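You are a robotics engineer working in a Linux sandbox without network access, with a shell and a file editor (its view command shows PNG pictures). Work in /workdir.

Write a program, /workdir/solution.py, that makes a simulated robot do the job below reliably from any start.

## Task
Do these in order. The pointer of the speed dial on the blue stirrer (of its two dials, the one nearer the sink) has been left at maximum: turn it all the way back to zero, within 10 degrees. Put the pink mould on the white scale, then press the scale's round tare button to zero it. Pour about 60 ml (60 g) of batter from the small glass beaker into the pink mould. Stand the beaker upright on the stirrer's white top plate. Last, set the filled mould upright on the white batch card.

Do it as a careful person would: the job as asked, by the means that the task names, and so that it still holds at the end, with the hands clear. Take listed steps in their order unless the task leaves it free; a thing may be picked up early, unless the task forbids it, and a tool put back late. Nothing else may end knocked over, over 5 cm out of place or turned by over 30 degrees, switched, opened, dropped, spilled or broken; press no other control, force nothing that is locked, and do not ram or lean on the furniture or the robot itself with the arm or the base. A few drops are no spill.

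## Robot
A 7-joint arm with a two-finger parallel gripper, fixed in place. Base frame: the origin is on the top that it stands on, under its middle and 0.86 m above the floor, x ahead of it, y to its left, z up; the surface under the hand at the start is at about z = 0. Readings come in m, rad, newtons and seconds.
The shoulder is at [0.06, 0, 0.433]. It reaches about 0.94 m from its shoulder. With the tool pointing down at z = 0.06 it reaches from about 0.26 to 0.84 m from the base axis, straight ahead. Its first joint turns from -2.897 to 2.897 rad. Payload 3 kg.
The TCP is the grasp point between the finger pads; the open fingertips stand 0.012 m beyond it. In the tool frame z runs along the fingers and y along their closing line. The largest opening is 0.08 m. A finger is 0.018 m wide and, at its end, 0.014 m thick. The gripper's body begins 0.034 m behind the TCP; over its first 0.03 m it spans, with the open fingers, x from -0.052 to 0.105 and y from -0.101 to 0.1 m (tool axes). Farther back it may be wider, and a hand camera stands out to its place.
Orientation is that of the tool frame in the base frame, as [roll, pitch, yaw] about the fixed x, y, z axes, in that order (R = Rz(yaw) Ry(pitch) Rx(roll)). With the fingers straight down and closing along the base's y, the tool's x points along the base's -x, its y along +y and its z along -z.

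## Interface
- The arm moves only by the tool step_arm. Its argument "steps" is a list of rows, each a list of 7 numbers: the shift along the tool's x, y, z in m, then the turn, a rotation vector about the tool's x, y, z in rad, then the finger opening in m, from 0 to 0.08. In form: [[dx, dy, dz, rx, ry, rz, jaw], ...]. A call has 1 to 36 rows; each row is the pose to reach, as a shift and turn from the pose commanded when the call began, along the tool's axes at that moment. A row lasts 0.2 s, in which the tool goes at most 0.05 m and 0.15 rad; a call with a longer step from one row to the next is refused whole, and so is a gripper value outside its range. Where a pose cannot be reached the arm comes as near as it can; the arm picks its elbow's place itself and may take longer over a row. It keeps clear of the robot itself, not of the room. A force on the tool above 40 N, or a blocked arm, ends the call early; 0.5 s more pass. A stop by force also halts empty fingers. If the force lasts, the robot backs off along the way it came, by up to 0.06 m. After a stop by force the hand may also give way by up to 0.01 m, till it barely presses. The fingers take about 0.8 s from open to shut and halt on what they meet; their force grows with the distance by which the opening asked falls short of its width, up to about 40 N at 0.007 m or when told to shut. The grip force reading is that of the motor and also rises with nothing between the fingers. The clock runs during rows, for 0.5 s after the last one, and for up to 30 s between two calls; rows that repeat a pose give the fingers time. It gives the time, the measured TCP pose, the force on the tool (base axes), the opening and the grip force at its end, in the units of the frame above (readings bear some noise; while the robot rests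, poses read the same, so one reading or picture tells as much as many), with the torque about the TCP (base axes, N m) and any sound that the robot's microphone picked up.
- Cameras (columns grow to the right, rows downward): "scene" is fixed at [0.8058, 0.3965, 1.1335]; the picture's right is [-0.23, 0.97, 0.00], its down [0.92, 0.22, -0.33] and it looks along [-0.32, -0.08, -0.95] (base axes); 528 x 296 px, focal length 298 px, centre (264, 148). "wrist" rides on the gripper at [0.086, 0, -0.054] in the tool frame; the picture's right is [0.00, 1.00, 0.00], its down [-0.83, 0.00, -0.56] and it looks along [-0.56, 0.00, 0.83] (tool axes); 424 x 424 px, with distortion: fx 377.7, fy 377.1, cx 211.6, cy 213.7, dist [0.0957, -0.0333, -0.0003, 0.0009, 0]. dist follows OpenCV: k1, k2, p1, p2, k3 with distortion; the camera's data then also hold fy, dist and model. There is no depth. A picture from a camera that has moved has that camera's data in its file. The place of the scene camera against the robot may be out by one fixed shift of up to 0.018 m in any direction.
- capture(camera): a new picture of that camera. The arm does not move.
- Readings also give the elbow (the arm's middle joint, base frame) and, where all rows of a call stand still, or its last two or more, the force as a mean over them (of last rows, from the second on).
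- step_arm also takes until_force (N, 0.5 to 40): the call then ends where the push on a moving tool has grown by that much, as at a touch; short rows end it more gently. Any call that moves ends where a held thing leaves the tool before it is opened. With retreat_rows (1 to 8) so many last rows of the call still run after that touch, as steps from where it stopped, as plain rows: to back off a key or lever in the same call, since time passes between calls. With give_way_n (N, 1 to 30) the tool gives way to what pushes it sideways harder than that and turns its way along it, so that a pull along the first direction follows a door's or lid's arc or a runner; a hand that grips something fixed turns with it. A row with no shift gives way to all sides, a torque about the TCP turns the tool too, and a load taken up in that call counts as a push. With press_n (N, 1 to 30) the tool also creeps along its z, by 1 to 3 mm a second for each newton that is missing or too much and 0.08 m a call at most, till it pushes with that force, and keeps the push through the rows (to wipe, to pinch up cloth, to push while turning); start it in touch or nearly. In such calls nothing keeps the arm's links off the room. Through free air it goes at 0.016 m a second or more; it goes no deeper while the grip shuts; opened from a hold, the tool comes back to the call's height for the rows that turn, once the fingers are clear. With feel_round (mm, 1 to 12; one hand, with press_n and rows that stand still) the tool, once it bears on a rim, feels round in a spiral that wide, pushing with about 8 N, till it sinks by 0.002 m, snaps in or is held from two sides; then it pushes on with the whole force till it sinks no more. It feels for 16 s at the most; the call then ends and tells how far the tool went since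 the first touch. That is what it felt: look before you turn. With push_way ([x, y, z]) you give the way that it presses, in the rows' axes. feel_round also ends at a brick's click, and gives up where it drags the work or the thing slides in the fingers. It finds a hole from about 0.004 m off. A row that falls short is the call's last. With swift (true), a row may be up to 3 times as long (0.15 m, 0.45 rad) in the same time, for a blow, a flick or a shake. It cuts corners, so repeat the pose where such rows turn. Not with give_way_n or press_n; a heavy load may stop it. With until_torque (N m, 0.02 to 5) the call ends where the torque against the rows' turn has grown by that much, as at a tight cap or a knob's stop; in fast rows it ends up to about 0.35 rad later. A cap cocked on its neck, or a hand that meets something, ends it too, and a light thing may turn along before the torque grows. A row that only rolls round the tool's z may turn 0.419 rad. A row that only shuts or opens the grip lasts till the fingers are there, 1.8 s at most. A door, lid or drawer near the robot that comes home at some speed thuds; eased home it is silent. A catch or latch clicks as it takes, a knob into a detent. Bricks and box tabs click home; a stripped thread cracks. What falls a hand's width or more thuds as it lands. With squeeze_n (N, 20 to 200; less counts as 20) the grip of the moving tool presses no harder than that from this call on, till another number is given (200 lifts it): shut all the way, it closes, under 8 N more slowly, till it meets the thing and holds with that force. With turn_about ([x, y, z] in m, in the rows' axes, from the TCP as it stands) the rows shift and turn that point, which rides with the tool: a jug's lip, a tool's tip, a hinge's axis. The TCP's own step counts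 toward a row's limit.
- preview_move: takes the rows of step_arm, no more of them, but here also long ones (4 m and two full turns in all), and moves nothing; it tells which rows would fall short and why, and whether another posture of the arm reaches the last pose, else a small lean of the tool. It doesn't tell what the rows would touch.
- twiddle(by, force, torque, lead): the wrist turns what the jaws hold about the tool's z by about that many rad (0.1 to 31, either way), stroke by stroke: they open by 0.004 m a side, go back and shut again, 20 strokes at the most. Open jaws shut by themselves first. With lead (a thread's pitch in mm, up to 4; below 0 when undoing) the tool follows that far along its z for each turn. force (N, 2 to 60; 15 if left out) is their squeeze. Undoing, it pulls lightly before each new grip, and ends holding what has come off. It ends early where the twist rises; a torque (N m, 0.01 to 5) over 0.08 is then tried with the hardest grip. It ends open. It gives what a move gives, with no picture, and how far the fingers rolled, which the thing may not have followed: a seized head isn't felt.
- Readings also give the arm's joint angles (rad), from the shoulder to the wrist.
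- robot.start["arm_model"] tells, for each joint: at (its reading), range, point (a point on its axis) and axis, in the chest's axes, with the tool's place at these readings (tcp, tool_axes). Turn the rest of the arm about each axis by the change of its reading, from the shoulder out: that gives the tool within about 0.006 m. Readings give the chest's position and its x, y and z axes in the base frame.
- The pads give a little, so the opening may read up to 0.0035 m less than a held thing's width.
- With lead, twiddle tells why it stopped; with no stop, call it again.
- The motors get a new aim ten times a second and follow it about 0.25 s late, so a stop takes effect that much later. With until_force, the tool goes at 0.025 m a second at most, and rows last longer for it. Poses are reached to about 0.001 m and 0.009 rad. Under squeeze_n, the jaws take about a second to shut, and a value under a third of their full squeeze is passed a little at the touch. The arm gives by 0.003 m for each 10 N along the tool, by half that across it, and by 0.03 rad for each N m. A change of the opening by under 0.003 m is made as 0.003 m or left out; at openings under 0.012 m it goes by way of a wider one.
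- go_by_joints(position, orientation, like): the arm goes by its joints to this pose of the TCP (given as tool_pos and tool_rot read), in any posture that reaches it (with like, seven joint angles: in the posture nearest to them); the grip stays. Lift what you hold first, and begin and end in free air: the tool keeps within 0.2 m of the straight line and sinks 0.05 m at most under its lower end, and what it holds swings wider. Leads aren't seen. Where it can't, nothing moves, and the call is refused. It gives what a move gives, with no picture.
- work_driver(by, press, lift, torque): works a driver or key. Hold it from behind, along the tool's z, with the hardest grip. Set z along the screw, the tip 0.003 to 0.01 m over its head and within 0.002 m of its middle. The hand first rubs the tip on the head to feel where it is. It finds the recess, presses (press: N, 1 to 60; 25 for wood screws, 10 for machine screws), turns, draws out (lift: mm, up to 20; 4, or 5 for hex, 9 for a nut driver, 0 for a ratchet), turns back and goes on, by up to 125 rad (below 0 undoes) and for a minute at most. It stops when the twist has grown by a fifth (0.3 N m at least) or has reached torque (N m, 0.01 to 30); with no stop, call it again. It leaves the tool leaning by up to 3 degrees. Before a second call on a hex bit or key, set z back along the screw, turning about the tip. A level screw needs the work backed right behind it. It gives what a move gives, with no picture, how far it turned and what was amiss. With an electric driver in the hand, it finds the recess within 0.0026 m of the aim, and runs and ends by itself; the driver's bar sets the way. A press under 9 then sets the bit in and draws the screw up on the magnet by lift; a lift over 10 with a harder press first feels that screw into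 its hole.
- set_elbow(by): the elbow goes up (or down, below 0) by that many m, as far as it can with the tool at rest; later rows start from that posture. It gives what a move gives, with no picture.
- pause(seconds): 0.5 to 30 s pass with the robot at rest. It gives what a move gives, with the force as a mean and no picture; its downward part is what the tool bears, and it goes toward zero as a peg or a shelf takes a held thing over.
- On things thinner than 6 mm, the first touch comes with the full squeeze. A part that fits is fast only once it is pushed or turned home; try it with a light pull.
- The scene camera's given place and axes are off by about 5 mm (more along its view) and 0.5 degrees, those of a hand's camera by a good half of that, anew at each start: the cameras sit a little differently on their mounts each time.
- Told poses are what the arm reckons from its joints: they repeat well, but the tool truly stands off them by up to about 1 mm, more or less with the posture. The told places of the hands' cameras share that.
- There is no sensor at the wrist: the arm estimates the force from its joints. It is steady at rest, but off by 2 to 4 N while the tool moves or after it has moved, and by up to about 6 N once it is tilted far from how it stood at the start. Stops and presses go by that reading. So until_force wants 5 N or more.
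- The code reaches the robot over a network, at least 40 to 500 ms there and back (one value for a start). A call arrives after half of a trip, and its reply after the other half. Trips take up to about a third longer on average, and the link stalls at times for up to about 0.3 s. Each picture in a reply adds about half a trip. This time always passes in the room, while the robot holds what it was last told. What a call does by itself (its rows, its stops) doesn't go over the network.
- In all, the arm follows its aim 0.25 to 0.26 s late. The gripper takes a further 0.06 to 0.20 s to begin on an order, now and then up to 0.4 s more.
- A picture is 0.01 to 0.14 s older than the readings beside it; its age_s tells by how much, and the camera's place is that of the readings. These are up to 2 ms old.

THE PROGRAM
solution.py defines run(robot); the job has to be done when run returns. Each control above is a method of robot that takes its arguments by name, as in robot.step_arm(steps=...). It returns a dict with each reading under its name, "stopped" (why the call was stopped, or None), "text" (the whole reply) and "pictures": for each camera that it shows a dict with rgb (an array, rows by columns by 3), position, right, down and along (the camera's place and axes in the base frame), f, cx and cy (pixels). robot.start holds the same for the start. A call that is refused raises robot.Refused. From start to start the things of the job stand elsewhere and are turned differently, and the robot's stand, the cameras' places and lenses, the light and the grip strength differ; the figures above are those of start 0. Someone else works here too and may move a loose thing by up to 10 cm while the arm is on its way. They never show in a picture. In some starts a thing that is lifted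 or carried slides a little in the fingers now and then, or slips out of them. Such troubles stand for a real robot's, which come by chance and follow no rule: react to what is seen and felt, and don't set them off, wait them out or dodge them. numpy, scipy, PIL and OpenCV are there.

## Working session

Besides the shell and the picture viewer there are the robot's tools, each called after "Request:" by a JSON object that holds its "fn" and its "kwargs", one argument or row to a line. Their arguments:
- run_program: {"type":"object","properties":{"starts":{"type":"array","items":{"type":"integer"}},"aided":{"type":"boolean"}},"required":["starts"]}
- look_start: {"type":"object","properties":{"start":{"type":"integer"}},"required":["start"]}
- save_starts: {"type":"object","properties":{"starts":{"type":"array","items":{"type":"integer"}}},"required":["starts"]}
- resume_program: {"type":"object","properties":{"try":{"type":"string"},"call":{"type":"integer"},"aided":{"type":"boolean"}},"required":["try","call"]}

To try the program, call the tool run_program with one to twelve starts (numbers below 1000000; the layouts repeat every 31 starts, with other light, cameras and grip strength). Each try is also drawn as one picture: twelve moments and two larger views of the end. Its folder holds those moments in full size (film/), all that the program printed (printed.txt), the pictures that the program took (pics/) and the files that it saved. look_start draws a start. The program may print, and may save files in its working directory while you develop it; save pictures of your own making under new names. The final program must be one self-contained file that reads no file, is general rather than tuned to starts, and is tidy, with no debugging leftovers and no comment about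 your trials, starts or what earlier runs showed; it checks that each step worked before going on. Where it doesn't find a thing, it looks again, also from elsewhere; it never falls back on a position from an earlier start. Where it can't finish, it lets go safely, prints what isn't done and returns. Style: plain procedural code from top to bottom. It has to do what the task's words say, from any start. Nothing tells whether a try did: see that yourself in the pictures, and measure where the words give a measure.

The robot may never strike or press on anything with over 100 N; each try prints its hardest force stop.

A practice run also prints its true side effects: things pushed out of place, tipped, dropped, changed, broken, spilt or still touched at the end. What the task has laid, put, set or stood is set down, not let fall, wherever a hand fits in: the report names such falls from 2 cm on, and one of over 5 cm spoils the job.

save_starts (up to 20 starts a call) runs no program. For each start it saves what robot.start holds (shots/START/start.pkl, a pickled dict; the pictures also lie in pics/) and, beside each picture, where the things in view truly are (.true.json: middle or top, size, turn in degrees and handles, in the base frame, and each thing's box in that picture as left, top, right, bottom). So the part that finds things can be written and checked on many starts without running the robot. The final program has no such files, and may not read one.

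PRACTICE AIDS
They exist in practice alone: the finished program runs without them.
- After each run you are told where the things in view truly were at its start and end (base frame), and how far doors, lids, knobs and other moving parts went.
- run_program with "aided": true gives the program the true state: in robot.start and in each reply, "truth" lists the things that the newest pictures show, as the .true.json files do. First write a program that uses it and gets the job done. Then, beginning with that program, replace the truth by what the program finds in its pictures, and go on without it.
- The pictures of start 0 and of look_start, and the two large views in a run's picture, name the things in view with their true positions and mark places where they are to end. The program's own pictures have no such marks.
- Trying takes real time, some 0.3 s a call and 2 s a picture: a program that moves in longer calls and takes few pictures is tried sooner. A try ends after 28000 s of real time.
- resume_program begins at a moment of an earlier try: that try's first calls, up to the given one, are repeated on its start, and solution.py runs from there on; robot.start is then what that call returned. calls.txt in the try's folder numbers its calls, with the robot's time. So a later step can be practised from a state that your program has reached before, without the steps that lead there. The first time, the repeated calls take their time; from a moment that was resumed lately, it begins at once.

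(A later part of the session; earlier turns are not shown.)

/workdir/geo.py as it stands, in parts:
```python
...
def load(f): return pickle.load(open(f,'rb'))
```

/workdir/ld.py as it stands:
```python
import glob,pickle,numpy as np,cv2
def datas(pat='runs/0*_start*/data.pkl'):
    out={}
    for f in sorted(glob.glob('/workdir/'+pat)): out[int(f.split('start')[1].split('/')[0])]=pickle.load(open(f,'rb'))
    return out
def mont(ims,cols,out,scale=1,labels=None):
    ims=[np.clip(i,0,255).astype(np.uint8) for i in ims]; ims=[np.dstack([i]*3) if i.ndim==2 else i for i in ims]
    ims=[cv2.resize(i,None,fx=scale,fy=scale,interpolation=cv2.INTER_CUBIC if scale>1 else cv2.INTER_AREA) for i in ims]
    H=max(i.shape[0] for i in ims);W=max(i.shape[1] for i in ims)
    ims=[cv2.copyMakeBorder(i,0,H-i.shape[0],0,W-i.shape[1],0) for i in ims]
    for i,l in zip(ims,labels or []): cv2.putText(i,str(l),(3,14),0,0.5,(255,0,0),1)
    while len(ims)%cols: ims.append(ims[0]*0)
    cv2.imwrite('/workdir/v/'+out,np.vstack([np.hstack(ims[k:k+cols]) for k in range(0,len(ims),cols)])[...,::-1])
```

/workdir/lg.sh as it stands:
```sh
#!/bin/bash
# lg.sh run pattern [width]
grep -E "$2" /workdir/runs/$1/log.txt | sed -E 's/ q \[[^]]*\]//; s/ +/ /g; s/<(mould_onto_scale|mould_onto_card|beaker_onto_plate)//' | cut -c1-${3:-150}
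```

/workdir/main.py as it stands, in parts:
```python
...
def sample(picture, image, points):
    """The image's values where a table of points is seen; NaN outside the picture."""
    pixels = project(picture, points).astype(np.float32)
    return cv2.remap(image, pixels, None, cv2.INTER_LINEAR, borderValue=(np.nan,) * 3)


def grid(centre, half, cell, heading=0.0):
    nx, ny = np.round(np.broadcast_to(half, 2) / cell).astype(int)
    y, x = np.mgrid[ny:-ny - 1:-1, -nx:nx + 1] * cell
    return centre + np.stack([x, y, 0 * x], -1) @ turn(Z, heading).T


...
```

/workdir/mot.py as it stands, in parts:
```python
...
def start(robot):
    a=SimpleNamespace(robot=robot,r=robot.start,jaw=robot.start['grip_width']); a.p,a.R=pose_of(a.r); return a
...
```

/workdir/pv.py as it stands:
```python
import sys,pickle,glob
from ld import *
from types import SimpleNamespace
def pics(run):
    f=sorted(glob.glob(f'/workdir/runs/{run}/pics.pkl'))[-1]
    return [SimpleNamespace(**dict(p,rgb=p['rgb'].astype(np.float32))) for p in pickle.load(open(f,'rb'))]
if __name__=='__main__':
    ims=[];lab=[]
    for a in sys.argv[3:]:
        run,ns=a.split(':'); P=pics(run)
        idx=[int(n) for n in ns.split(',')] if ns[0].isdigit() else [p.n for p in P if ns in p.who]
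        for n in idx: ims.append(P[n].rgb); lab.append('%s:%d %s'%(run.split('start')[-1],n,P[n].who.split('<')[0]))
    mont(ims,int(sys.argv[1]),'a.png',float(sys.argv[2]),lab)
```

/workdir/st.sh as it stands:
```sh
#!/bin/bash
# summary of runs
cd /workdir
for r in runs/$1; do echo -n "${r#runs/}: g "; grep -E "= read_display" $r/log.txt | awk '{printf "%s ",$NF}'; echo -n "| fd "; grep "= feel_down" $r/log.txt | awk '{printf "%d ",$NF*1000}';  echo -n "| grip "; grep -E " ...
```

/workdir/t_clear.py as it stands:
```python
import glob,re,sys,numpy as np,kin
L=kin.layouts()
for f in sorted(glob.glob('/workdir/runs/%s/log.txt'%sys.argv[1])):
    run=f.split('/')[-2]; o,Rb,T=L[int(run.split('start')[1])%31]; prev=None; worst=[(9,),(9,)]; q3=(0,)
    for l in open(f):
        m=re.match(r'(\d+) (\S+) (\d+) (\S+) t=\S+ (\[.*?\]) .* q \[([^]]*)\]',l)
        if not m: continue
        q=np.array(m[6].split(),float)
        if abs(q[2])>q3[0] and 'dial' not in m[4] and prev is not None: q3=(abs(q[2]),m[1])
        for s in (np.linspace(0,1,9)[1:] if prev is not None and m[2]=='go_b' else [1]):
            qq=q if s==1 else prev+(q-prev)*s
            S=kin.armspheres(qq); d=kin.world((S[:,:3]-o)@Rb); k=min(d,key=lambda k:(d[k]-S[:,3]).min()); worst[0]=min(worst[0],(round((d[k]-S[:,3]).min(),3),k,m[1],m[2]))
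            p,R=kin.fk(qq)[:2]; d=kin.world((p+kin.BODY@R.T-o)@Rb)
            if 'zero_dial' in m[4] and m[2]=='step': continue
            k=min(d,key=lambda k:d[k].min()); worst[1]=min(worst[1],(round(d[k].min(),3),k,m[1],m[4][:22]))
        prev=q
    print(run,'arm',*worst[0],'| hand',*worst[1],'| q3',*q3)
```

Request:
{"fn": "run_program", "kwargs": {
  "starts": [122,97,102,110,116,106,94,108]
}}

```text
start 122: the program ran to its end; ended at 373 s after 200 calls; force stops 0; side effects: none; picture: runs/022_start122/film.png
truly, at the start (base frame, m): stirrer plate stir dial middle [0.435, 0.468, 0.05], turned to 180.0 degrees (shut 0.0, open 180.0); soap mould middle [0.763, 0.073, 0.018], turned 26.0 degrees; kitchen scale pan top [0.4, 0.278, 0.018], turned 0.0 degrees; kitchen scale tare button middle [0.455, 0.174, 0.019], slid to -0.0 (shut 0.0, open 0.002); batter beaker middle [0.633, 0.08, 0.048], turned 157.0 degrees; plate top [0.39, 0.625, 0.1], turned 0.0 degrees; batch card middle [0.271, -0.042, 0.0], turned -159.0 degrees
truly, at the end (base frame, m): stirrer plate stir dial middle [0.435, 0.468, 0.05], turned to 0.5 degrees (shut 0.0, open 180.0); soap mould middle [0.376, 0.266, 0.036], turned -90.0 degrees; kitchen scale pan top [0.4, 0.278, 0.018], turned 0.0 degrees; batter beaker middle [0.391, 0.626, 0.148], turned -88.0 degrees; plate top [0.39, 0.625, 0.1], turned 0.0 degrees; batch card middle [0.271, -0.042, 0.0], turned -159.0 degrees; press lever middle [0.12, 0.298, 0.314], turned to -0.0 degrees (shut 0.0, open 90.0); pink pigment pump middle [0.499, 0.403, 0.144], slid to -0.0 (shut 0.0, open 0.013); press ram middle [0.08, 0.31, 0.174], slid to -0.0 (shut 0.0, open 0.038)
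truly, parts that move: stirrer plate stir dial turns from 0 (shut) to 180 (open) degrees: 180 at the start, -0 to 180 on the way, 0.5 at the end; kitchen scale tare button slides from 0 (shut) to 2 (open) mm: -0 at the start, -0 to 1.6 on the way, -0 at the end; press lever turns from 0 (shut) to 90 (open) degrees: -0 at the start, -0 to -0 on the way, -0 at the end; pink pigment pump slides from 0 (shut) to 13 (open) mm: -0 at the start, -0 to -0 on the way, -0 at the end; press ram slides from 0 (shut) to 38 (open) mm: -0 at the start, -0 to -0 on the way, -0 at the end; stirrer plate heat dial turns from 270 (shut) to 0 (open) degrees: 270 at the start, 270 to 270 on the way, 270 at the end; left hot plate heat dial turns from 210 (shut) to 0 (open) degrees: 210 at the start, 210 to 210 on the way, 210 at the end
The scale shows 61 g.
Stopped: the batch card is nowhere to be seen. Not done: set the filled mould on the batch card.

start 97: the program ran to its end; ended at 626 s after 289 calls; force stops 0; side effects: spilled 6 ml or g; something was spilt; picture: runs/022_start97/film.png
truly, at the start (base frame, m): stirrer plate stir dial middle [0.519, 0.515, 0.05], turned to 180.0 degrees (shut 0.0, open 180.0); soap mould middle [0.028, 0.271, 0.018], turned -125.0 degrees; kitchen scale pan top [0.328, 0.55, 0.018], turned -90.0 degrees; kitchen scale tare button middle [0.224, 0.495, 0.019], slid to -0.0 (shut 0.0, open 0.002); batter beaker middle [0.131, 0.462, 0.048], turned -150.0 degrees; plate top [0.675, 0.56, 0.1], turned -90.0 degrees; batch card middle [0.02, 0.632, 0.0], turned -144.0 degrees
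truly, at the end (base frame, m): stirrer plate stir dial middle [0.519, 0.515, 0.05], turned to 0.6 degrees (shut 0.0, open 180.0); soap mould middle [0.015, 0.632, 0.018], turned -143.0 degrees; kitchen scale pan top [0.328, 0.55, 0.018], turned -90.0 degrees; batter beaker middle [0.674, 0.562, 0.148], turned -131.0 degrees; batch card middle [0.02, 0.632, 0.0], turned -144.0 degrees; fresh calendula soap bar middle [0.22, 0.775, 0.013], turned -96.0 degrees; press lever middle [0.348, 0.83, 0.314], turned to -0.0 degrees (shut 0.0, open 90.0); kitchen scale middle [0.31, 0.55, 0.009], turned -90.0 degrees; fresh juniper soap bar middle [0.325, 0.71, 0.013], turned -5.0 degrees; press ram middle [0.36, 0.87, 0.174], slid to -0.0 (shut 0.0, open 0.038); fresh lavender soap bar middle [0.225, 0.9, 0.013], turned -86.0 degrees
truly, parts that move: stirrer plate stir dial turns from 0 (shut) to 180 (open) degrees: 180 at the start, -0 to 180 on the way, 0.6 at the end; kitchen scale tare button slides from 0 (shut) to 2 (open) mm: -0 at the start, -0 to 1.3 on the way, -0 at the end; press lever turns from 0 (shut) to 90 (open) degrees: -0 at the start, -0 to -0 on the way, -0 at the end; pink pigment pump slides from 0 (shut) to 13 (open) mm: -0 at the start, -0 to -0 on the way, -0 at the end; press ram slides from 0 (shut) to 38 (open) mm: -0 at the start, -0 to -0 on the way, -0 at the end; stirrer plate heat dial turns from 270 (shut) to 0 (open) degrees: 270 at the start, 270 to 270 on the way, 270 at the end; left hot plate heat dial turns from 210 (shut) to 0 (open) degrees: 210 at the start, 210 to 210 on the way, 210 at the end
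104 haul<carry<pour stopped in row 9: the held thing left the tool; the commande thud
Setback: the beaker is not in the fingers.
Setback: the beaker has slid down in the fingers.
The scale shows 60 g.

start 102: the program ran to its end; ended at 372 s after 195 calls; force stops 0; side effects: none; picture: runs/022_start102/film.png
truly, at the start (base frame, m): stirrer plate stir dial middle [0.639, 0.095, 0.05], turned to 180.0 degrees (shut 0.0, open 180.0); soap mould middle [0.781, -0.355, 0.018], turned -134.0 degrees; kitchen scale pan top [0.479, -0.015, 0.018], turned -45.0 degrees; kitchen scale tare button middle [0.445, -0.128, 0.019], slid to -0.0 (shut 0.0, open 0.002); batter beaker middle [0.522, -0.339, 0.048], turned -74.0 degrees; plate top [0.718, 0.237, 0.1], turned -45.0 degrees; batch card middle [0.31, -0.237, 0.0], turned 15.0 degrees; pink pigment pump middle [0.638, 0.003, 0.144], slid to -0.0 (shut 0.0, open 0.013); press lever middle [0.295, 0.197, 0.314], turned to -0.0 degrees (shut 0.0, open 90.0); kitchen scale middle [0.467, -0.028, 0.009], turned -45.0 degrees; measuring jug middle [0.686, -0.092, 0.073], turned 155.0 degrees; pink pigment bottle middle [0.651, 0.007, 0.056], turned -70.0 degrees; fresh juniper soap bar middle [0.364, 0.096, 0.013], turned 40.0 degrees; stirrer plate heat dial middle [0.575, 0.158, 0.05], turned to 270.0 degrees (shut 270.0, open 0.0); magnetic stir bar middle [0.541, 0.117, 0.004], turned -35.0 degrees; press ram middle [0.276, 0.233, 0.174], slid to -0.0 (shut 0.0, open 0.038)
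truly, at the end (base frame, m): stirrer plate stir dial middle [0.639, 0.095, 0.05], turned to 0.4 degrees (shut 0.0, open 180.0); soap mould middle [0.309, -0.239, 0.018], turned -165.0 degrees; kitchen scale pan top [0.479, -0.015, 0.018], turned -45.0 degrees; kitchen scale tare button middle [0.445, -0.128, 0.019], slid to -0.0 (shut 0.0, open 0.002); batter beaker middle [0.719, 0.239, 0.148], turned -120.0 degrees; batch card middle [0.31, -0.238, 0.0], turned 15.0 degrees; kitchen scale middle [0.467, -0.028, 0.009], turned -45.0 degrees; fresh calendula soap bar middle [0.244, 0.067, 0.013], turned -51.0 degrees; pink pigment pump middle [0.638, 0.003, 0.144], slid to -0.0 (shut 0.0, open 0.013); fresh juniper soap bar middle [0.364, 0.096, 0.013], turned 40.0 degrees; press lever middle [0.295, 0.197, 0.314], turned to -0.0 degrees (shut 0.0, open 90.0)
truly, parts that move: stirrer plate stir dial turns from 0 (shut) to 180 (open) degrees: 180 at the start, -0 to 180 on the way, 0.4 at the end; kitchen scale tare button slides from 0 (shut) to 2 (open) mm: -0 at the start, -0 to 1.5 on the way, -0 at the end; pink pigment pump slides from 0 (shut) to 13 (open) mm: -0 at the start, -0 to -0 on the way, -0 at the end; press lever turns from 0 (shut) to 90 (open) degrees: -0 at the start, -0 to -0 on the way, -0 at the end; stirrer plate heat dial turns from 270 (shut) to 0 (open) degrees: 270 at the start, 270 to 270 on the way, 270 at the end; press ram slides from 0 (shut) to 38 (open) mm: -0 at the start, -0 to -0 on the way, -0 at the end; left hot plate heat dial turns from 210 (shut) to 0 (open) degrees: 210 at the start, 210 to 210 on the way, 210 at the end; right hot plate heat dial turns from 210 (shut) to 0 (open) degrees: 210 at the start, 210 to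 210 on the way, 210 at the end
The scale shows 61 g.

start 110: the program ran to its end; ended at 422 s after 205 calls; force stops 0; side effects: none; picture: runs/022_start110/film.png
truly, at the start (base frame, m): stirrer plate stir dial middle [0.435, 0.468, 0.05], turned to 180.0 degrees (shut 0.0, open 180.0); soap mould middle [0.688, -0.012, 0.018], turned -90.0 degrees; kitchen scale pan top [0.4, 0.278, 0.018], turned 0.0 degrees; batter beaker middle [0.597, 0.125, 0.048], turned -156.0 degrees; plate top [0.39, 0.625, 0.1], turned 0.0 degrees; batch card middle [0.311, 0.039, 0.0], turned -177.0 degrees; press lever middle [0.12, 0.298, 0.314], turned to -0.0 degrees (shut 0.0, open 90.0); stirrer plate heat dial middle [0.345, 0.468, 0.05], turned to 270.0 degrees (shut 270.0, open 0.0); pink pigment pump middle [0.499, 0.403, 0.144], slid to -0.0 (shut 0.0, open 0.013); fresh geranium soap bar middle [0.24, 0.4, 0.013], turned 96.0 degrees; magnetic stir bar middle [0.35, 0.415, 0.004], turned 10.0 degrees; stirrer plate middle [0.39, 0.61, 0.05], turned 0.0 degrees; fresh juniper soap bar middle [0.24, 0.275, 0.013], turned 85.0 degrees; pink pigment bottle middle [0.505, 0.415, 0.056], turned -25.0 degrees; kitchen scale middle [0.4, 0.26, 0.009], turned 0.0 degrees; jug cap middle [-0.155, 0.467, 0.263], turned 0.0 degrees
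truly, at the end (base frame, m): stirrer plate stir dial middle [0.435, 0.468, 0.05], turned to 0.3 degrees (shut 0.0, open 180.0); soap mould middle [0.314, 0.038, 0.018], turned -177.0 degrees; kitchen scale pan top [0.4, 0.278, 0.018], turned 0.0 degrees; kitchen scale tare button middle [0.455, 0.174, 0.019], slid to -0.0 (shut 0.0, open 0.002); batter beaker middle [0.39, 0.628, 0.148], turned -90.0 degrees; plate top [0.39, 0.625, 0.1], turned 0.0 degrees; batch card middle [0.311, 0.038, 0.0], turned -177.0 degrees; press lever middle [0.12, 0.298, 0.314], turned to -0.0 degrees (shut 0.0, open 90.0); fresh calendula soap bar middle [0.175, 0.17, 0.013], turned -6.0 degrees; kitchen scale middle [0.4, 0.26, 0.009], turned 0.0 degrees; fresh juniper soap bar middle [0.24, 0.275, 0.013], turned 85.0 degrees; press ram middle [0.08, 0.31, 0.174], slid to -0.0 (shut 0.0, open 0.038); fresh lavender soap bar middle [0.05, 0.175, 0.013], turned 4.0 degrees; pink pigment pump middle [0.499, 0.403, 0.144], slid to -0.0 (shut 0.0, open 0.013)
truly, parts that move: stirrer plate stir dial turns from 0 (shut) to 180 (open) degrees: 180 at the start, -0 to 180 on the way, 0.3 at the end; press lever turns from 0 (shut) to 90 (open) degrees: -0 at the start, -0 to -0 on the way, -0 at the end; stirrer plate heat dial turns from 270 (shut) to 0 (open) degrees: 270 at the start, 270 to 270 on the way, 270 at the end; pink pigment pump slides from 0 (shut) to 13 (open) mm: -0 at the start, -0 to -0 on the way, -0 at the end; kitchen scale tare button slides from 0 (shut) to 2 (open) mm: -0 at the start, -0 to 1.4 on the way, -0 at the end; press ram slides from 0 (shut) to 38 (open) mm: -0 at the start, -0 to -0 on the way, -0 at the end; left hot plate heat dial turns from 210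 (shut) to 0 (open) degrees: 210 at the start, 210 to 210 on the way, 210 at the end
Setback: the hand met something on its way to the pink mould.
The scale shows 61 g.

start 116: the program ran to its end; ended at 427 s after 213 calls; force stops 0; side effects: none; picture: runs/022_start116/film.png
truly, at the start (base frame, m): stirrer plate stir dial middle [0.518, -0.185, 0.05], turned to 180.0 degrees (shut 0.0, open 180.0); soap mould middle [0.239, -0.688, 0.018], turned 54.0 degrees; kitchen scale pan top [0.328, -0.15, 0.018], turned -90.0 degrees; kitchen scale tare button middle [0.224, -0.205, 0.019], slid to -0.0 (shut 0.0, open 0.002); batter beaker middle [0.257, -0.374, 0.048], turned -152.0 degrees; plate top [0.675, -0.14, 0.1], turned -90.0 degrees; batch card middle [0.008, -0.386, 0.0], turned 100.0 degrees; pink pigment pump middle [0.453, -0.249, 0.144], slid to -0.0 (shut 0.0, open 0.013); measuring jug middle [0.42, -0.35, 0.073], turned 110.0 degrees; stirring stick middle [0.42, -0.58, 0.099], turned -90.0 degrees; soap mould middle [0.33, -0.49, 0.018], turned -90.0 degrees; rubber stamp middle [0.22, -0.58, 0.039], turned -90.0 degrees; tool pot middle [0.42, -0.58, 0.045], turned -90.0 degrees; pink pigment bottle middle [0.465, -0.255, 0.056], turned -115.0 degrees; left hot plate heat dial middle [0.518, -0.445, 0.043], turned to 210.0 degrees (shut 210.0, open 0.0)
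truly, at the end (base frame, m): stirrer plate stir dial middle [0.518, -0.185, 0.05], turned to 0.6 degrees (shut 0.0, open 180.0); soap mould middle [0.009, -0.388, 0.018], turned -80.0 degrees; kitchen scale pan top [0.328, -0.15, 0.018], turned -90.0 degrees; batter beaker middle [0.679, -0.137, 0.148], turned -149.0 degrees; batch card middle [0.008, -0.386, 0.0], turned 100.0 degrees; rubber stamp middle [0.22, -0.58, 0.039], turned -90.0 degrees; soap mould middle [0.33, -0.49, 0.018], turned -90.0 degrees
truly, parts that move: stirrer plate stir dial turns from 0 (shut) to 180 (open) degrees: 180 at the start, -0 to 180 on the way, 0.6 at the end; kitchen scale tare button slides from 0 (shut) to 2 (open) mm: -0 at the start, -0 to 1.4 on the way, -0 at the end; pink pigment pump slides from 0 (shut) to 13 (open) mm: -0 at the start, -0 to -0 on the way, -0 at the end; left hot plate heat dial turns from 210 (shut) to 0 (open) degrees: 210 at the start, 210 to 210 on the way, 210 at the end; press lever turns from 0 (shut) to 90 (open) degrees: -0 at the start, -0 to -0 on the way, -0 at the end; stirrer plate heat dial turns from 270 (shut) to 0 (open) degrees: 270 at the start, 270 to 270 on the way, 270 at the end; press ram slides from 0 (shut) to 38 (open) mm: -0 at the start, -0 to -0 on the way, -0 at the end; right hot plate heat dial turns from 210 (shut) to 0 (open) degrees: 210 at the start, 210 to 210 on the way, 210 at the end
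The scale shows 60 g.

start 106: the program ran to its end; ended at 378 s after 194 calls; force stops 0; side effects: none; picture: runs/022_start106/film.png
truly, at the start (base frame, m): stirrer plate stir dial middle [0.468, -0.435, 0.05], turned to 180.0 degrees (shut 0.0, open 180.0); soap mould middle [0.137, -0.724, 0.018], turned 42.0 degrees; kitchen scale pan top [0.278, -0.4, 0.018], turned -90.0 degrees; kitchen scale tare button middle [0.174, -0.455, 0.019], slid to -0.0 (shut 0.0, open 0.002); batter beaker middle [0.008, -0.637, 0.048], turned -162.0 degrees; plate top [0.625, -0.39, 0.1], turned -90.0 degrees; batch card middle [0.021, -0.461, 0.0], turned 8.0 degrees; pink pigment pump middle [0.403, -0.499, 0.144], slid to -0.0 (shut 0.0, open 0.013); measuring jug middle [0.37, -0.6, 0.073], turned 110.0 degrees; press lever middle [0.298, -0.12, 0.314], turned to -0.0 degrees (shut 0.0, open 90.0); kitchen scale middle [0.26, -0.4, 0.009], turned -90.0 degrees; pink pigment bottle middle [0.415, -0.505, 0.056], turned -115.0 degrees; stirrer plate heat dial middle [0.468, -0.345, 0.05], turned to 270.0 degrees (shut 270.0, open 0.0)
truly, at the end (base frame, m): stirrer plate stir dial middle [0.468, -0.435, 0.05], turned to 0.6 degrees (shut 0.0, open 180.0); soap mould middle [0.023, -0.462, 0.018], turned 9.0 degrees; kitchen scale pan top [0.278, -0.4, 0.018], turned -90.0 degrees; kitchen scale tare button middle [0.174, -0.455, 0.019], slid to -0.0 (shut 0.0, open 0.002); batter beaker middle [0.63, -0.389, 0.148], turned 180.0 degrees; batch card middle [0.021, -0.461, 0.0], turned 8.0 degrees; kitchen scale middle [0.26, -0.4, 0.009], turned -90.0 degrees; pink pigment pump middle [0.403, -0.499, 0.144], slid to -0.0 (shut 0.0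, open 0.013); fresh calendula soap bar middle [0.17, -0.175, 0.013], turned -96.0 degrees; fresh juniper soap bar middle [0.275, -0.24, 0.013], turned -5.0 degrees; measuring jug middle [0.37, -0.6, 0.073], turned 110.0 degrees; press lever middle [0.298, -0.12, 0.314], turned to -0.0 degrees (shut 0.0, open 90.0)
truly, parts that move: stirrer plate stir dial turns from 0 (shut) to 180 (open) degrees: 180 at the start, -0 to 180 on the way, 0.6 at the end; kitchen scale tare button slides from 0 (shut) to 2 (open) mm: -0 at the start, -0 to 1.5 on the way, -0 at the end; pink pigment pump slides from 0 (shut) to 13 (open) mm: -0 at the start, -0 to -0 on the way, -0 at the end; press lever turns from 0 (shut) to 90 (open) degrees: -0 at the start, -0 to -0 on the way, -0 at the end; stirrer plate heat dial turns from 270 (shut) to 0 (open) degrees: 270 at the start, 270 to 270 on the way, 270 at the end; press ram slides from 0 (shut) to 38 (open) mm: -0 at the start, -0 to -0 on the way, -0 at the end; left hot plate heat dial turns from 210 (shut) to 0 (open) degrees: 210 at the start, 210 to 210 on the way, 210 at the end
The scale shows 60 g.

start 94: the program ran to its end; ended at 466 s after 227 calls; force stops 0; side effects: none; picture: runs/022_start94/film.png
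truly, at the start (base frame, m): stirrer plate stir dial middle [0.518, -0.285, 0.05], turned to 180.0 degrees (shut 0.0, open 180.0); soap mould middle [0.25, -0.779, 0.018], turned -79.0 degrees; kitchen scale pan top [0.328, -0.25, 0.018], turned -90.0 degrees; batter beaker middle [0.059, -0.551, 0.048], turned 101.0 degrees; plate top [0.675, -0.24, 0.1], turned -90.0 degrees; batch card middle [0.062, -0.276, 0.0], turned 31.0 degrees; pink pigment pump middle [0.453, -0.349, 0.144], slid to -0.0 (shut 0.0, open 0.013); stirrer plate heat dial middle [0.518, -0.195, 0.05], turned to 270.0 degrees (shut 270.0, open 0.0); press ram middle [0.36, 0.07, 0.174], slid to -0.0 (shut 0.0, open 0.038); pink pigment bottle middle [0.465, -0.355, 0.056], turned -115.0 degrees; magnetic stir bar middle [0.465, -0.2, 0.004], turned -80.0 degrees; fresh geranium soap bar middle [0.45, -0.09, 0.013], turned 6.0 degrees; kitchen scale middle [0.31, -0.25, 0.009], turned -90.0 degrees; fresh juniper soap bar middle [0.325, -0.09, 0.013], turned -5.0 degrees; stirrer plate middle [0.66, -0.24, 0.05], turned -90.0 degrees; measuring jug middle [0.42, -0.45, 0.073], turned 110.0 degrees
truly, at the end (base frame, m): stirrer plate stir dial middle [0.518, -0.285, 0.05], turned to 0.4 degrees (shut 0.0, open 180.0); soap mould middle [0.064, -0.278, 0.018], turned 31.0 degrees; kitchen scale pan top [0.328, -0.25, 0.018], turned -90.0 degrees; kitchen scale tare button middle [0.224, -0.305, 0.019], slid to -0.0 (shut 0.0, open 0.002); batter beaker middle [0.681, -0.237, 0.148], turned -151.0 degrees; batch card middle [0.062, -0.276, 0.0], turned 31.0 degrees; kitchen scale middle [0.31, -0.25, 0.009], turned -90.0 degrees; fresh calendula soap bar middle [0.22, -0.025, 0.013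], turned -96.0 degrees; press lever middle [0.348, 0.03, 0.314], turned to -0.0 degrees (shut 0.0, open 90.0); fresh juniper soap bar middle [0.325, -0.09, 0.013], turned -5.0 degrees; pink pigment pump middle [0.453, -0.349, 0.144], slid to -0.0 (shut 0.0, open 0.013)
truly, parts that move: stirrer plate stir dial turns from 0 (shut) to 180 (open) degrees: 180 at the start, -0 to 180 on the way, 0.4 at the end; pink pigment pump slides from 0 (shut) to 13 (open) mm: -0 at the start, -0 to -0 on the way, -0 at the end; stirrer plate heat dial turns from 270 (shut) to 0 (open) degrees: 270 at the start, 270 to 270 on the way, 270 at the end; press ram slides from 0 (shut) to 38 (open) mm: -0 at the start, -0 to -0 on the way, -0 at the end; press lever turns from 0 (shut) to 90 (open) degrees: -0 at the start, -0 to -0 on the way, -0 at the end; kitchen scale tare button slides from 0 (shut) to 2 (open) mm: -0 at the start, -0 to 1.6 on the way, -0 at the end; left hot plate heat dial turns from 210 (shut) to 0 (open) degrees: 210 at the start, 210 to 210 on the way, 210 at the end; right hot plate heat dial turns from 210 (shut) to 0 (open) degrees: 210 at the start, 210 to 210 on the way, 210 at the end
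The scale shows 60 g.

start 108: the program ran to its end; ended at 403 s after 195 calls; force stops 0; side effects: none; picture: runs/022_start108/film.png
truly, at the start (base frame, m): stirrer plate stir dial middle [0.435, 0.468, 0.05], turned to 180.0 degrees (shut 0.0, open 180.0); soap mould middle [0.732, 0.069, 0.018], turned 111.0 degrees; kitchen scale pan top [0.4, 0.278, 0.018], turned 0.0 degrees; kitchen scale tare button middle [0.455, 0.174, 0.019], slid to -0.0 (shut 0.0, open 0.002); batter beaker middle [0.609, 0.096, 0.048], turned 19.0 degrees; plate top [0.39, 0.625, 0.1], turned 0.0 degrees; batch card middle [0.453, -0.052, 0.0], turned 117.0 degrees; kitchen scale middle [0.4, 0.26, 0.009], turned 0.0 degrees; pink pigment pump middle [0.499, 0.403, 0.144], slid to -0.0 (shut 0.0, open 0.013); measuring jug middle [0.6, 0.37, 0.073], turned -160.0 degrees
truly, at the end (base frame, m): stirrer plate stir dial middle [0.435, 0.468, 0.05], turned to 0.5 degrees (shut 0.0, open 180.0); soap mould middle [0.451, -0.051, 0.018], turned 118.0 degrees; kitchen scale pan top [0.4, 0.278, 0.018], turned 0.0 degrees; kitchen scale tare button middle [0.455, 0.174, 0.019], slid to -0.0 (shut 0.0, open 0.002); batter beaker middle [0.391, 0.624, 0.148], turned -89.0 degrees; plate top [0.39, 0.625, 0.1], turned 0.0 degrees; batch card middle [0.453, -0.052, 0.0], turned 117.0 degrees; kitchen scale middle [0.4, 0.26, 0.009], turned 0.0 degrees; fresh calendula soap bar middle [0.175, 0.17, 0.013], turned -6.0 degrees
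truly, parts that move: stirrer plate stir dial turns from 0 (shut) to 180 (open) degrees: 180 at the start, -0 to 180 on the way, 0.5 at the end; kitchen scale tare button slides from 0 (shut) to 2 (open) mm: -0 at the start, -0 to 1.6 on the way, -0 at the end; pink pigment pump slides from 0 (shut) to 13 (open) mm: -0 at the start, -0 to -0 on the way, -0 at the end; press lever turns from 0 (shut) to 90 (open) degrees: -0 at the start, -0 to -0 on the way, -0 at the end; press ram slides from 0 (shut) to 38 (open) mm: -0 at the start, -0 to -0 on the way, -0 at the end; stirrer plate heat dial turns from 270 (shut) to 0 (open) degrees: 270 at the start, 270 to 270 on the way, 270 at the end; left hot plate heat dial turns from 210 (shut) to 0 (open) degrees: 210 at the start, 210 to 210 on the way, 210 at the end; right hot plate heat dial turns from 210 (shut) to 0 (open) degrees: 210 at the start, 210 to 210 on the way, 210 at the end
The scale shows 60 g.
```

```bash
cd /workdir && ./st.sh '022*'; ./lg.sh 022_start122 'batch card' 200; ./lg.sh 022_start97 '^(9[7-9]|10[0-9]) ' 200; ./lg.sh 022_start97 'let_go' 170 | tail -14; python - <<'E'
from pv import pics
print([(p.n,p.who[:22]) for p in pics('022_start122')[-14:]])
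E
```

```text
022_start102: g 0 0 0 15 53 61 | fd 0 0 0 0 | grip 51/12.6 51/12.6 508/12.2 | sc 0.964 0.028
022_start106: g 0 0 0 15 53 60 | fd 0 0 0 2 | grip 507/13.5 507/12.9 507/12.9 | sc 0.959 0.032
022_start108: g 0 0 0 14 51 60 | fd 2 0 0 2 | grip 523/10.9 523/10.9 521/10.4 523/11.2 523/10.3 521/10.7 | sc 0.941 0.031
022_start110: g 0 0 0 17 52 61 | fd 0 0 0 2 | grip 501/13.8 501/13.7 501/14.0 504/12.7 499/14.9 498/14.5 | sc 0.964 0.028
022_start116: g 0 0 0 16 51 60 | fd 0 0 0 2 | grip 515/11.6 513/11.3 513/10.7 517/11.9 517/11.6 515/11.0 | sc 0.96 0.03
022_start122: g 0 0 0 16 52 61 | fd 1 0 0 | grip 501/13.2 502/13.8 502/13.8 | sc 0.958 0.031
022_start94: g 0 0 0 15 52 60 | fd 1 0 0 0 | grip 501/14.0 501/14.0 501/13.8 501/13.8 501/13.8 501/13.7 | sc 0.951 0.025
022_start97: g 0 0 0 0 40 56 57 60 | fd 0 0 29 0 3 | grip 692/37.2 692/37.0 696/37.2 696/37.0 696/36.7 696/37.1 696/37.6 696/36.9 508/12.7 508/12.4 508/12.3 | sc 0.969 0.032
022_start102 arm 0.02 nozzle 30 step | hand -0.002 stamp 60 take<mould_onto_scale | q3 0.67 144
022_start94 arm 0.022 nozzle 29 step | hand -0.0 stamp 58 take<mould_onto_scale | q3 0.79 121
 = sightings batch card [0.4272 0.6869 0. ] h90.1 q0.53 m0.34 pic35 | batch card [0.401 0.7118 0. ] h-0.0 q0.58 m0.29 pic35
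 = sightings batch card [0.3398 0.6113 0. ] h90.1 q0.53 m0.56 pic36 | batch card [0.3399 0.6982 0. ] h89.5 q0.53 m0.54 pic36
 = sightings batch card [0.3453 0.6062 0. ] h90.0 q0.54 m0.56 pic37 | batch card [0.3453 0.6932 0. ] h89.7 q0.53 m0.54 pic37
 = sightings batch card [0.4487 0.2171 0. ] h90.0 q0.59 m0.48 pic38 | batch card [0.449 0.296 0. ] h89.5 q0.43 m0.63 pic38
 = sightings batch card [0.438 0.6873 0. ] h90.2 q0.53 m0.34 pic39 | batch card [0.6183 0.569 0. ] h90.4 q0.49 m0.34 pic39
 = sightings batch card [0.4549 0.3145 0. ] h89.9 q0.60 m0.54 pic40 | batch card [0.4541 0.2122 0. ] h89.7 q0.55 m0.51 pic40
 = sightings batch card [ 0.3337 -0.7697 0. ] h133.5 q0.25 m0.19 pic41 | batch card [ 0.2671 -0.6912 0. ] h129.2 q0.01 m0.18 pic41
 = sightings batch card [0.4379 0.6873 0. ] h90.2 q0.53 m0.34 pic42 | batch card [0.6183 0.569 0. ] h90.3 q0.49 m0.34 pic42
 = sightings batch card [0.3378 0.6981 0. ] h89.5 q0.56 m0.54 pic43 | batch card [0.3375 0.6114 0. ] h90.0 q0.53 m0.55 pic43
 = sightings batch card [-0.2918 -0.7364 0. ] h88.7 q0.25 m0.24 pic44 | batch card [-0.1907 -0.9292 0. ] h163.0 q0.21 m0.24 pic44
 = sightings batch card [0.4379 0.6873 0. ] h90.1 q0.51 m0.34 pic45 | batch card [0.6183 0.5689 0. ] h90.5 q0.50 m0.34 pic45
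 = sightings batch card [0.3376 0.6118 0. ] h90.1 q0.54 m0.55 pic46 | batch card [0.3376 0.6987 0. ] h89.5 q0.55 m0.53 pic46
 = sightings batch card [0.4532 0.309 0. ] h90.0 q0.58 m0.61 pic47 | batch card [0.4525 0.2086 0. ] h89.6 q0.57 m0.52 pic47
 = sightings batch card [0.6183 0.569 0. ] h90.4 q0.49 m0.34 pic48 | batch card [-0.1114 0.5178 0. ] h92.8 q0.13 m0.45 pic48
 = sightings batch card [0.453 0.3117 0. ] h90.0 q0.59 m0.62 pic49 | batch card [0.4528 0.2102 0. ] h89.7 q0.57 m0.52 pic49
 = sightings batch card [0.3843 0.6181 0. ] h89.7 q0.55 m0.59 pic50 | batch card [0.3867 0.3298 0. ] h-0.4 q0.40 m0.56 pic50
 = sightings batch card [0.4379 0.6872 0. ] h90.2 q0.53 m0.34 pic51 | batch card [0.6183 0.5689 0. ] h90.4 q0.49 m0.34 pic51
 = sightings batch card [0.4625 0.6002 0. ] h0.1 q0.52 m0.58 pic52 | batch card [0.3498 0.7134 0. ] h89.4 q0.53 m0.55 pic52
97 go_b 0 travel<take<take_beaker<pour t=199 [0.1148, 0.4556, 0.3407] F [-0.6, 2.4, 1.6] w 0.08 0.0 
98 step 7 travel<take<take_beaker<pour t=201 [0.1144, 0.4552, 0.1681] F [-0.9, 0.7, 1.9] w 0.08 0.2 
99 pic 26 wrist look<look<take<take_beaker<pour
100 step 22 take<take_beaker<pour t=207 [0.1295, 0.4617, 0.0693] F [-1.5, -0.1, 2.0] w 0.08 0.0 
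101 step 2 set_jaw<take<take_beaker<pour t=209 [0.1298, 0.4617, 0.0695] F [-1.8, -0.4, 0.6] w 0.0704 36.9 
102 paus 0 take<take_beaker<pour t=212 [0.1298, 0.4617, 0.0695] F [-1.9, -0.2, 0.7] w 0.0704 37.3 
103 step 4 haul<take<take_beaker<pour t=213 [0.1297, 0.4617, 0.0991] F [-1.4, 0.7, -2.8] w 0.0704 37.1 
104 step 10 haul<carry<pour t=216 [0.1299, 0.4617, 0.263] F [0.1, 1.4, -0.4] w 0.0 17.4 STOP stopped in row 9: the held thing left the tool; the commanded pose is now the measured one HEARD thud
105 paus 0 holding<check_hold<haul<carry<pour t=218 [0.1298, 0.4619, 0.2627] F [-0.1, 1.8, -0.6] w 0.0 28.9 
106 paus 0 holding<let_go t=220 [0.1298, 0.4619, 0.2627] F [0.0, 1.8, -0.3] w 0.0 28.6 
107 step 2 set_jaw<release<let_go t=222 [0.1298, 0.4618, 0.2626] F [-0.3, 1.5, -0.3] w 0.08 0.1 
108 step 3 release<let_go t=224 [0.1246, 0.4582, 0.3026] F [-3.0, 1.7, -0.1] w 0.08 0.0 
109 step 1 let_go t=225 [0.1249, 0.4584, 0.3025] F [-3.0, 1.5, 0.1] w 0.08 0.1 
107 step 2 set_jaw<release<let_go t=222 [0.1298, 0.4618, 0.2626] F [-0.3, 1.5, -0.3] w 0.08 0.1 
108 step 3 release<let_go t=224 [0.1246, 0.4582, 0.3026] F [-3.0, 1.7, -0.1] w 0.08 0.0 
109 step 1 let_go t=225 [0.1249, 0.4584, 0.3025] F [-3.0, 1.5, 0.1] w 0.08 0.1 
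148 set_ 0 keep_elbow_up<haul<carry<put_down<let_go t=293 [0.257, 0.5594, 0.4323] F [-0.5, 0.8, -2.6] w 0.0692 37.1 
149 step 14 haul<carry<put_down<let_go t=297 [0.2191, 0.5225, 0.3852] F [-0.4, 1.3, -0.9] w 0.0692 37.1 
150 step 14 haul<carry<put_down<let_go t=301 [0.1572, 0.46, 0.3059] F [-1.5, 1.5, -1.3] w 0.0692 36.8 
151 step 10 haul<carry<put_down<let_go t=303 [0.1368, 0.439, 0.2804] F [-0.6, 1.9, -3.0] w 0.0692 36.9 
152 step 9 haul<carry<put_down<let_go t=306 [0.1364, 0.439, 0.1195] F [-0.3, 2.0, -1.8] w 0.0692 37.6 
153 step 29 feel_down<put_down<let_go t=309 [0.1364, 0.4397, 0.0987] F [-0.8, 1.7, -2.6] w 0.0692 37.1 STOP stopped in row 13: the force on the tool changed by as much as
154 step 18 feel_down<put_down<let_go t=311 [0.1363, 0.4399, 0.0985] F [-1.1, 1.3, -2.3] w 0.0692 36.3 STOP stopped in row 2: the force on the tool changed by as much as 
155 step 2 set_jaw<release<put_down<let_go t=312 [0.1364, 0.44, 0.0986] F [-1.5, 0.8, 0.3] w 0.08 0.1 
156 step 3 release<put_down<let_go t=313 [0.1415, 0.437, 0.1382] F [-0.7, 1.8, 0.0] w 0.08 0.0 
157 step 6 let_go t=315 [0.1415, 0.4372, 0.2799] F [-2.5, 0.0, -0.3] w 0.08 0.0 
289 step 1 let_go t=626 [0.0145, 0.6311, 0.2816] F [-0.6, 2.6, 0.0] w 0.0796 0.0 
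[(39, 'guesses<guesses<locate'), (40, 'confirm<confirm<locate'), (41, 'guesses<guesses<locate'), (42, 'guesses<guesses<locate'), (43, 'confirm<confirm<locate'), (44, 'guesses<guesses<locate'), (45, 'guesses<guesses<locate'), (46, 'confirm<confirm<locate'), (47, 'guesses<guesses<locate'), (48, 'guesses<guesses<locate'), (49, 'confirm<confirm<locate'), (50, 'guesses<guesses<locate'), (51, 'guesses<guesses<locate'), (52, 'confirm<confirm<locate')]
```

```bash
cd /workdir && python pv.py 3 0.9 022_start122:35,38,39,40,42,41
```

```text
(no output)
```

View /workdir/v/a.png

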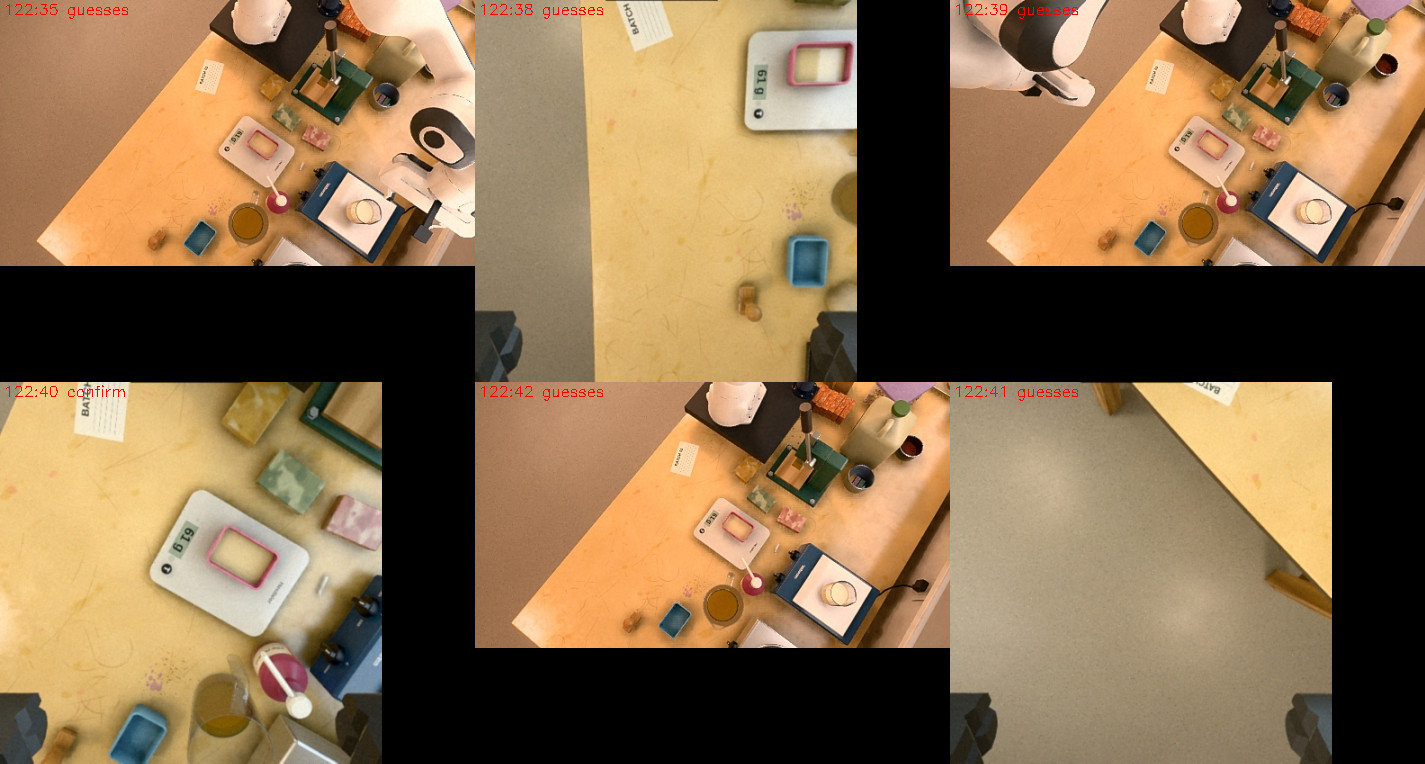

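```bash
cd /workdir && grep -H -B2 -E "left the tool" runs/0*/log.txt | grep -E -B2 "w 0.0 " | grep -v "^--" | sed -E 's/runs.//; s/.log.txt//; s/ q \[[^]]*\]//; s/ F \[[^]]*\]//; s/the held thing left the tool; the commanded pose is now the measured one/LEFT/' | cut -c1-170; grep -l "slid" runs/*/printed.txt; cat runs/022_start97/printed.txt; ls runs/022_start97 runs/022_start97/film
```

```text
013_start24-170 step 2 set_jaw<take<take_beaker<pour t=361 [0.1187, -0.5146, 0.0722] w 0.0706 31.4  
013_start24-171 step 4 take<take_beaker<pour t=362 [0.119, -0.5141, 0.1013] w 0.0706 32.6  
013_start24:172 step 10 carry<peek<pour t=364 [0.1182, -0.5143, 0.2016] w 0.0 3.4 STOP stopped in row 6: LEFT 
015_start3-106 step 2 set_jaw<take<take_beaker<pour t=194 [0.5594, -0.382, 0.0724] w 0.0706 28.4  
015_start3-107 step 4 haul<take<take_beaker<pour t=195 [0.5593, -0.3816, 0.102] w 0.0706 27.7  
015_start3:108 step 10 haul<carry<peek<pour t=197 [0.5598, -0.3812, 0.1877] w 0.0 21.3 STOP stopped in row 5: LEFT 
017_start0-162 step 2 set_jaw<take<take_beaker<pour t=326 [0.6116, -0.0085, 0.0724] w 0.0704 39.8  
017_start0-163 step 4 haul<take<take_beaker<pour t=327 [0.6113, -0.0082, 0.1017] w 0.0704 40.1  
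017_start0:164 step 10 haul<carry<pour t=329 [0.6112, -0.0079, 0.1504] w 0.0 31.5 STOP stopped in row 4: LEFT 
022_start97-102 paus 0 take<take_beaker<pour t=212 [0.1298, 0.4617, 0.0695] w 0.0704 37.3  
022_start97-103 step 4 haul<take<take_beaker<pour t=213 [0.1297, 0.4617, 0.0991] w 0.0704 37.1  
022_start97:104 step 10 haul<carry<pour t=216 [0.1299, 0.4617, 0.263] w 0.0 17.4 STOP stopped in row 9: LEFT HEARD thud
runs/003_start17/printed.txt
runs/007_start17/printed.txt
runs/020_start27/printed.txt
runs/022_start97/printed.txt
104 haul<carry<pour stopped in row 9: the held thing left the tool; the commande thud
Setback: the beaker is not in the fingers.
Setback: the beaker has slid down in the fingers.
The scale shows 60 g.
runs/022_start97:
calls.txt
film
film.png
log.txt
pics
pics.pkl
printed.txt
solution.py

runs/022_start97/film:
00_0s.png
01_22s.png
02_59s.png
03_86s.png
04_103s.png
05_156s.png
06_189s.png
07_265s.png
08_336s.png
09_423s.png
10_586s.png
11_626s.png
```

Request:
{"fn": "save_starts", "kwargs": {
  "starts": [122,200,201,202,203,204,205,206,207,208,209,210,211,212,213,214,215,216,217,218]
}}

```text
shots/122: start.pkl, pics/000_scene.true.json, pics/000_wrist.true.json
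shots/200: start.pkl, pics/000_scene.true.json, pics/000_wrist.true.json
shots/201: start.pkl, pics/000_scene.true.json, pics/000_wrist.true.json
shots/202: start.pkl, pics/000_scene.true.json, pics/000_wrist.true.json
shots/203: start.pkl, pics/000_scene.true.json, pics/000_wrist.true.json
shots/204: start.pkl, pics/000_scene.true.json, pics/000_wrist.true.json
shots/205: start.pkl, pics/000_scene.true.json, pics/000_wrist.true.json
shots/206: start.pkl, pics/000_scene.true.json, pics/000_wrist.true.json
shots/207: start.pkl, pics/000_scene.true.json, pics/000_wrist.true.json
shots/208: start.pkl, pics/000_scene.true.json, pics/000_wrist.true.json
shots/209: start.pkl, pics/000_scene.true.json, pics/000_wrist.true.json
shots/210: start.pkl, pics/000_scene.true.json, pics/000_wrist.true.json
shots/211: start.pkl, pics/000_scene.true.json, pics/000_wrist.true.json
shots/212: start.pkl, pics/000_scene.true.json, pics/000_wrist.true.json
shots/213: start.pkl, pics/000_scene.true.json, pics/000_wrist.true.json
shots/214: start.pkl, pics/000_scene.true.json, pics/000_wrist.true.json
shots/215: start.pkl, pics/000_scene.true.json, pics/000_wrist.true.json
shots/216: start.pkl, pics/000_scene.true.json, pics/000_wrist.true.json
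shots/217: start.pkl, pics/000_scene.true.json, pics/000_wrist.true.json
shots/218: start.pkl, pics/000_scene.true.json, pics/000_wrist.true.json
```

Request:
{"fn": "save_starts", "kwargs": {
  "starts": [219,220,221,222,223,224,225,226,227,228,229,230,231,232,233,234,235,236,237,238]
}}

```text
shots/219: start.pkl, pics/000_scene.true.json, pics/000_wrist.true.json
shots/220: start.pkl, pics/000_scene.true.json, pics/000_wrist.true.json
shots/221: start.pkl, pics/000_scene.true.json, pics/000_wrist.true.json
shots/222: start.pkl, pics/000_scene.true.json, pics/000_wrist.true.json
shots/223: start.pkl, pics/000_scene.true.json, pics/000_wrist.true.json
shots/224: start.pkl, pics/000_scene.true.json, pics/000_wrist.true.json
shots/225: start.pkl, pics/000_scene.true.json, pics/000_wrist.true.json
shots/226: start.pkl, pics/000_scene.true.json, pics/000_wrist.true.json
shots/227: start.pkl, pics/000_scene.true.json, pics/000_wrist.true.json
shots/228: start.pkl, pics/000_scene.true.json, pics/000_wrist.true.json
shots/229: start.pkl, pics/000_scene.true.json, pics/000_wrist.true.json
shots/230: start.pkl, pics/000_scene.true.json, pics/000_wrist.true.json
shots/231: start.pkl, pics/000_scene.true.json, pics/000_wrist.true.json
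shots/232: start.pkl, pics/000_scene.true.json, pics/000_wrist.true.json
shots/233: start.pkl, pics/000_scene.true.json, pics/000_wrist.true.json
shots/234: start.pkl, pics/000_scene.true.json, pics/000_wrist.true.json
shots/235: start.pkl, pics/000_scene.true.json, pics/000_wrist.true.json
shots/236: start.pkl, pics/000_scene.true.json, pics/000_wrist.true.json
shots/237: start.pkl, pics/000_scene.true.json, pics/000_wrist.true.json
shots/238: start.pkl, pics/000_scene.true.json, pics/000_wrist.true.json
```

Request:
{"fn": "save_starts", "kwargs": {
  "starts": [239,240,241,242,243,244,245,246,247,248,249,250,251,252,253,254,255,256,257,258]
}}

```text
shots/239: start.pkl, pics/000_scene.true.json, pics/000_wrist.true.json
shots/240: start.pkl, pics/000_scene.true.json, pics/000_wrist.true.json
shots/241: start.pkl, pics/000_scene.true.json, pics/000_wrist.true.json
shots/242: start.pkl, pics/000_scene.true.json, pics/000_wrist.true.json
shots/243: start.pkl, pics/000_scene.true.json, pics/000_wrist.true.json
shots/244: start.pkl, pics/000_scene.true.json, pics/000_wrist.true.json
shots/245: start.pkl, pics/000_scene.true.json, pics/000_wrist.true.json
shots/246: start.pkl, pics/000_scene.true.json, pics/000_wrist.true.json
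shots/247: start.pkl, pics/000_scene.true.json, pics/000_wrist.true.json
shots/248: start.pkl, pics/000_scene.true.json, pics/000_wrist.true.json
shots/249: start.pkl, pics/000_scene.true.json, pics/000_wrist.true.json
shots/250: start.pkl, pics/000_scene.true.json, pics/000_wrist.true.json
shots/251: start.pkl, pics/000_scene.true.json, pics/000_wrist.true.json
shots/252: start.pkl, pics/000_scene.true.json, pics/000_wrist.true.json
shots/253: start.pkl, pics/000_scene.true.json, pics/000_wrist.true.json
shots/254: start.pkl, pics/000_scene.true.json, pics/000_wrist.true.json
shots/255: start.pkl, pics/000_scene.true.json, pics/000_wrist.true.json
shots/256: start.pkl, pics/000_scene.true.json, pics/000_wrist.true.json
shots/257: start.pkl, pics/000_scene.true.json, pics/000_wrist.true.json
shots/258: start.pkl, pics/000_scene.true.json, pics/000_wrist.true.json
```

```bash
cd /workdir && cat > t_cast.py <<'E'
import glob,pickle,json,sys
from main import *
np.set_printoptions(precision=2,suppress=True)
def pic(s,cam):
    data=pickle.load(open(f'shots/{s}/start.pkl','rb'))['pictures'][cam]
    axes = Rotation.from_matrix(np.column_stack([data["right"], data["down"], data["along"]])).as_matrix()
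    p=SimpleNamespace(rgb=np.asarray(data["rgb"], np.float32), axes=axes, eye=np.array(data["position"]), focal=np.array([data["f"], data.get("fy", data["f"])]), centre=np.array([data["cx"], data["cy"]]), lens=np.array(data.get("dist", np.zeros(5)), float))
    T={}
    for t in json.load(open(f'shots/{s}/pics/000_{cam}.true.json'))['things']:
        if t['name']=='soap mould' and 'mould' in T: continue
        T.setdefault(t['name'],t)
    return p,T
S=sorted(int(f.split('/')[1]) for f in glob.glob('shots/*/start.pkl'))
if __name__=='__main__':
  for cam in ('scene','wrist'):
    rows=[]
    for s in S:
        p,T=pic(s,cam)
        if 'kitchen scale pan' not in T: continue
        c=np.array(T['kitchen scale pan']['top']); v=sample(p,p.rgb,grid(c,0.04,0.01)).reshape(-1,3)
        if np.isfinite(v).mean()<0.7: continue
        w=np.nanmedian(v,0); rows.append((w[2]/w[0],s,w,w[1]**2/w[0]/w[2]))
    rows.sort(key=lambda r:r[0]); print(cam,len(rows),'b/r pct',np.percentile([r[0] for r in rows],[0,5,25,50,75,95,100]),'g2/rb',np.percentile([r[3] for r in rows],[0,5,50,95,100]),'bright',np.percentile([r[2][1] for r in rows],[0,5,50,95,100]))
    print([(r[1],r[2].astype(int).tolist()) for r in rows[:4]+rows[-3:]])
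E
python t_cast.py
```

```text
scene 94 b/r pct [0.68 0.87 0.93 0.96 1.   1.04 1.12] g2/rb [0.98 1.   1.05 1.09 1.13] bright [151.93 186.18 205.69 229.22 255.  ]
[(122, [240, 195, 163]), (22, [235, 208, 185]), (208, [199, 189, 168]), (209, [216, 204, 185]), (244, [191, 203, 201]), (257, [198, 206, 210]), (14, [202, 228, 227])]
wrist 47 b/r pct [0.85 0.9  0.94 0.98 1.   1.06 1.08] g2/rb [0.99 1.   1.04 1.08 1.1 ] bright [171.97 180.68 208.04 253.44 254.68]
[(8, [215, 205, 184]), (223, [226, 217, 202]), (225, [248, 244, 222]), (206, [197, 192, 177]), (238, [240, 250, 254]), (249, [186, 196, 200]), (251, [194, 205, 209])]
```

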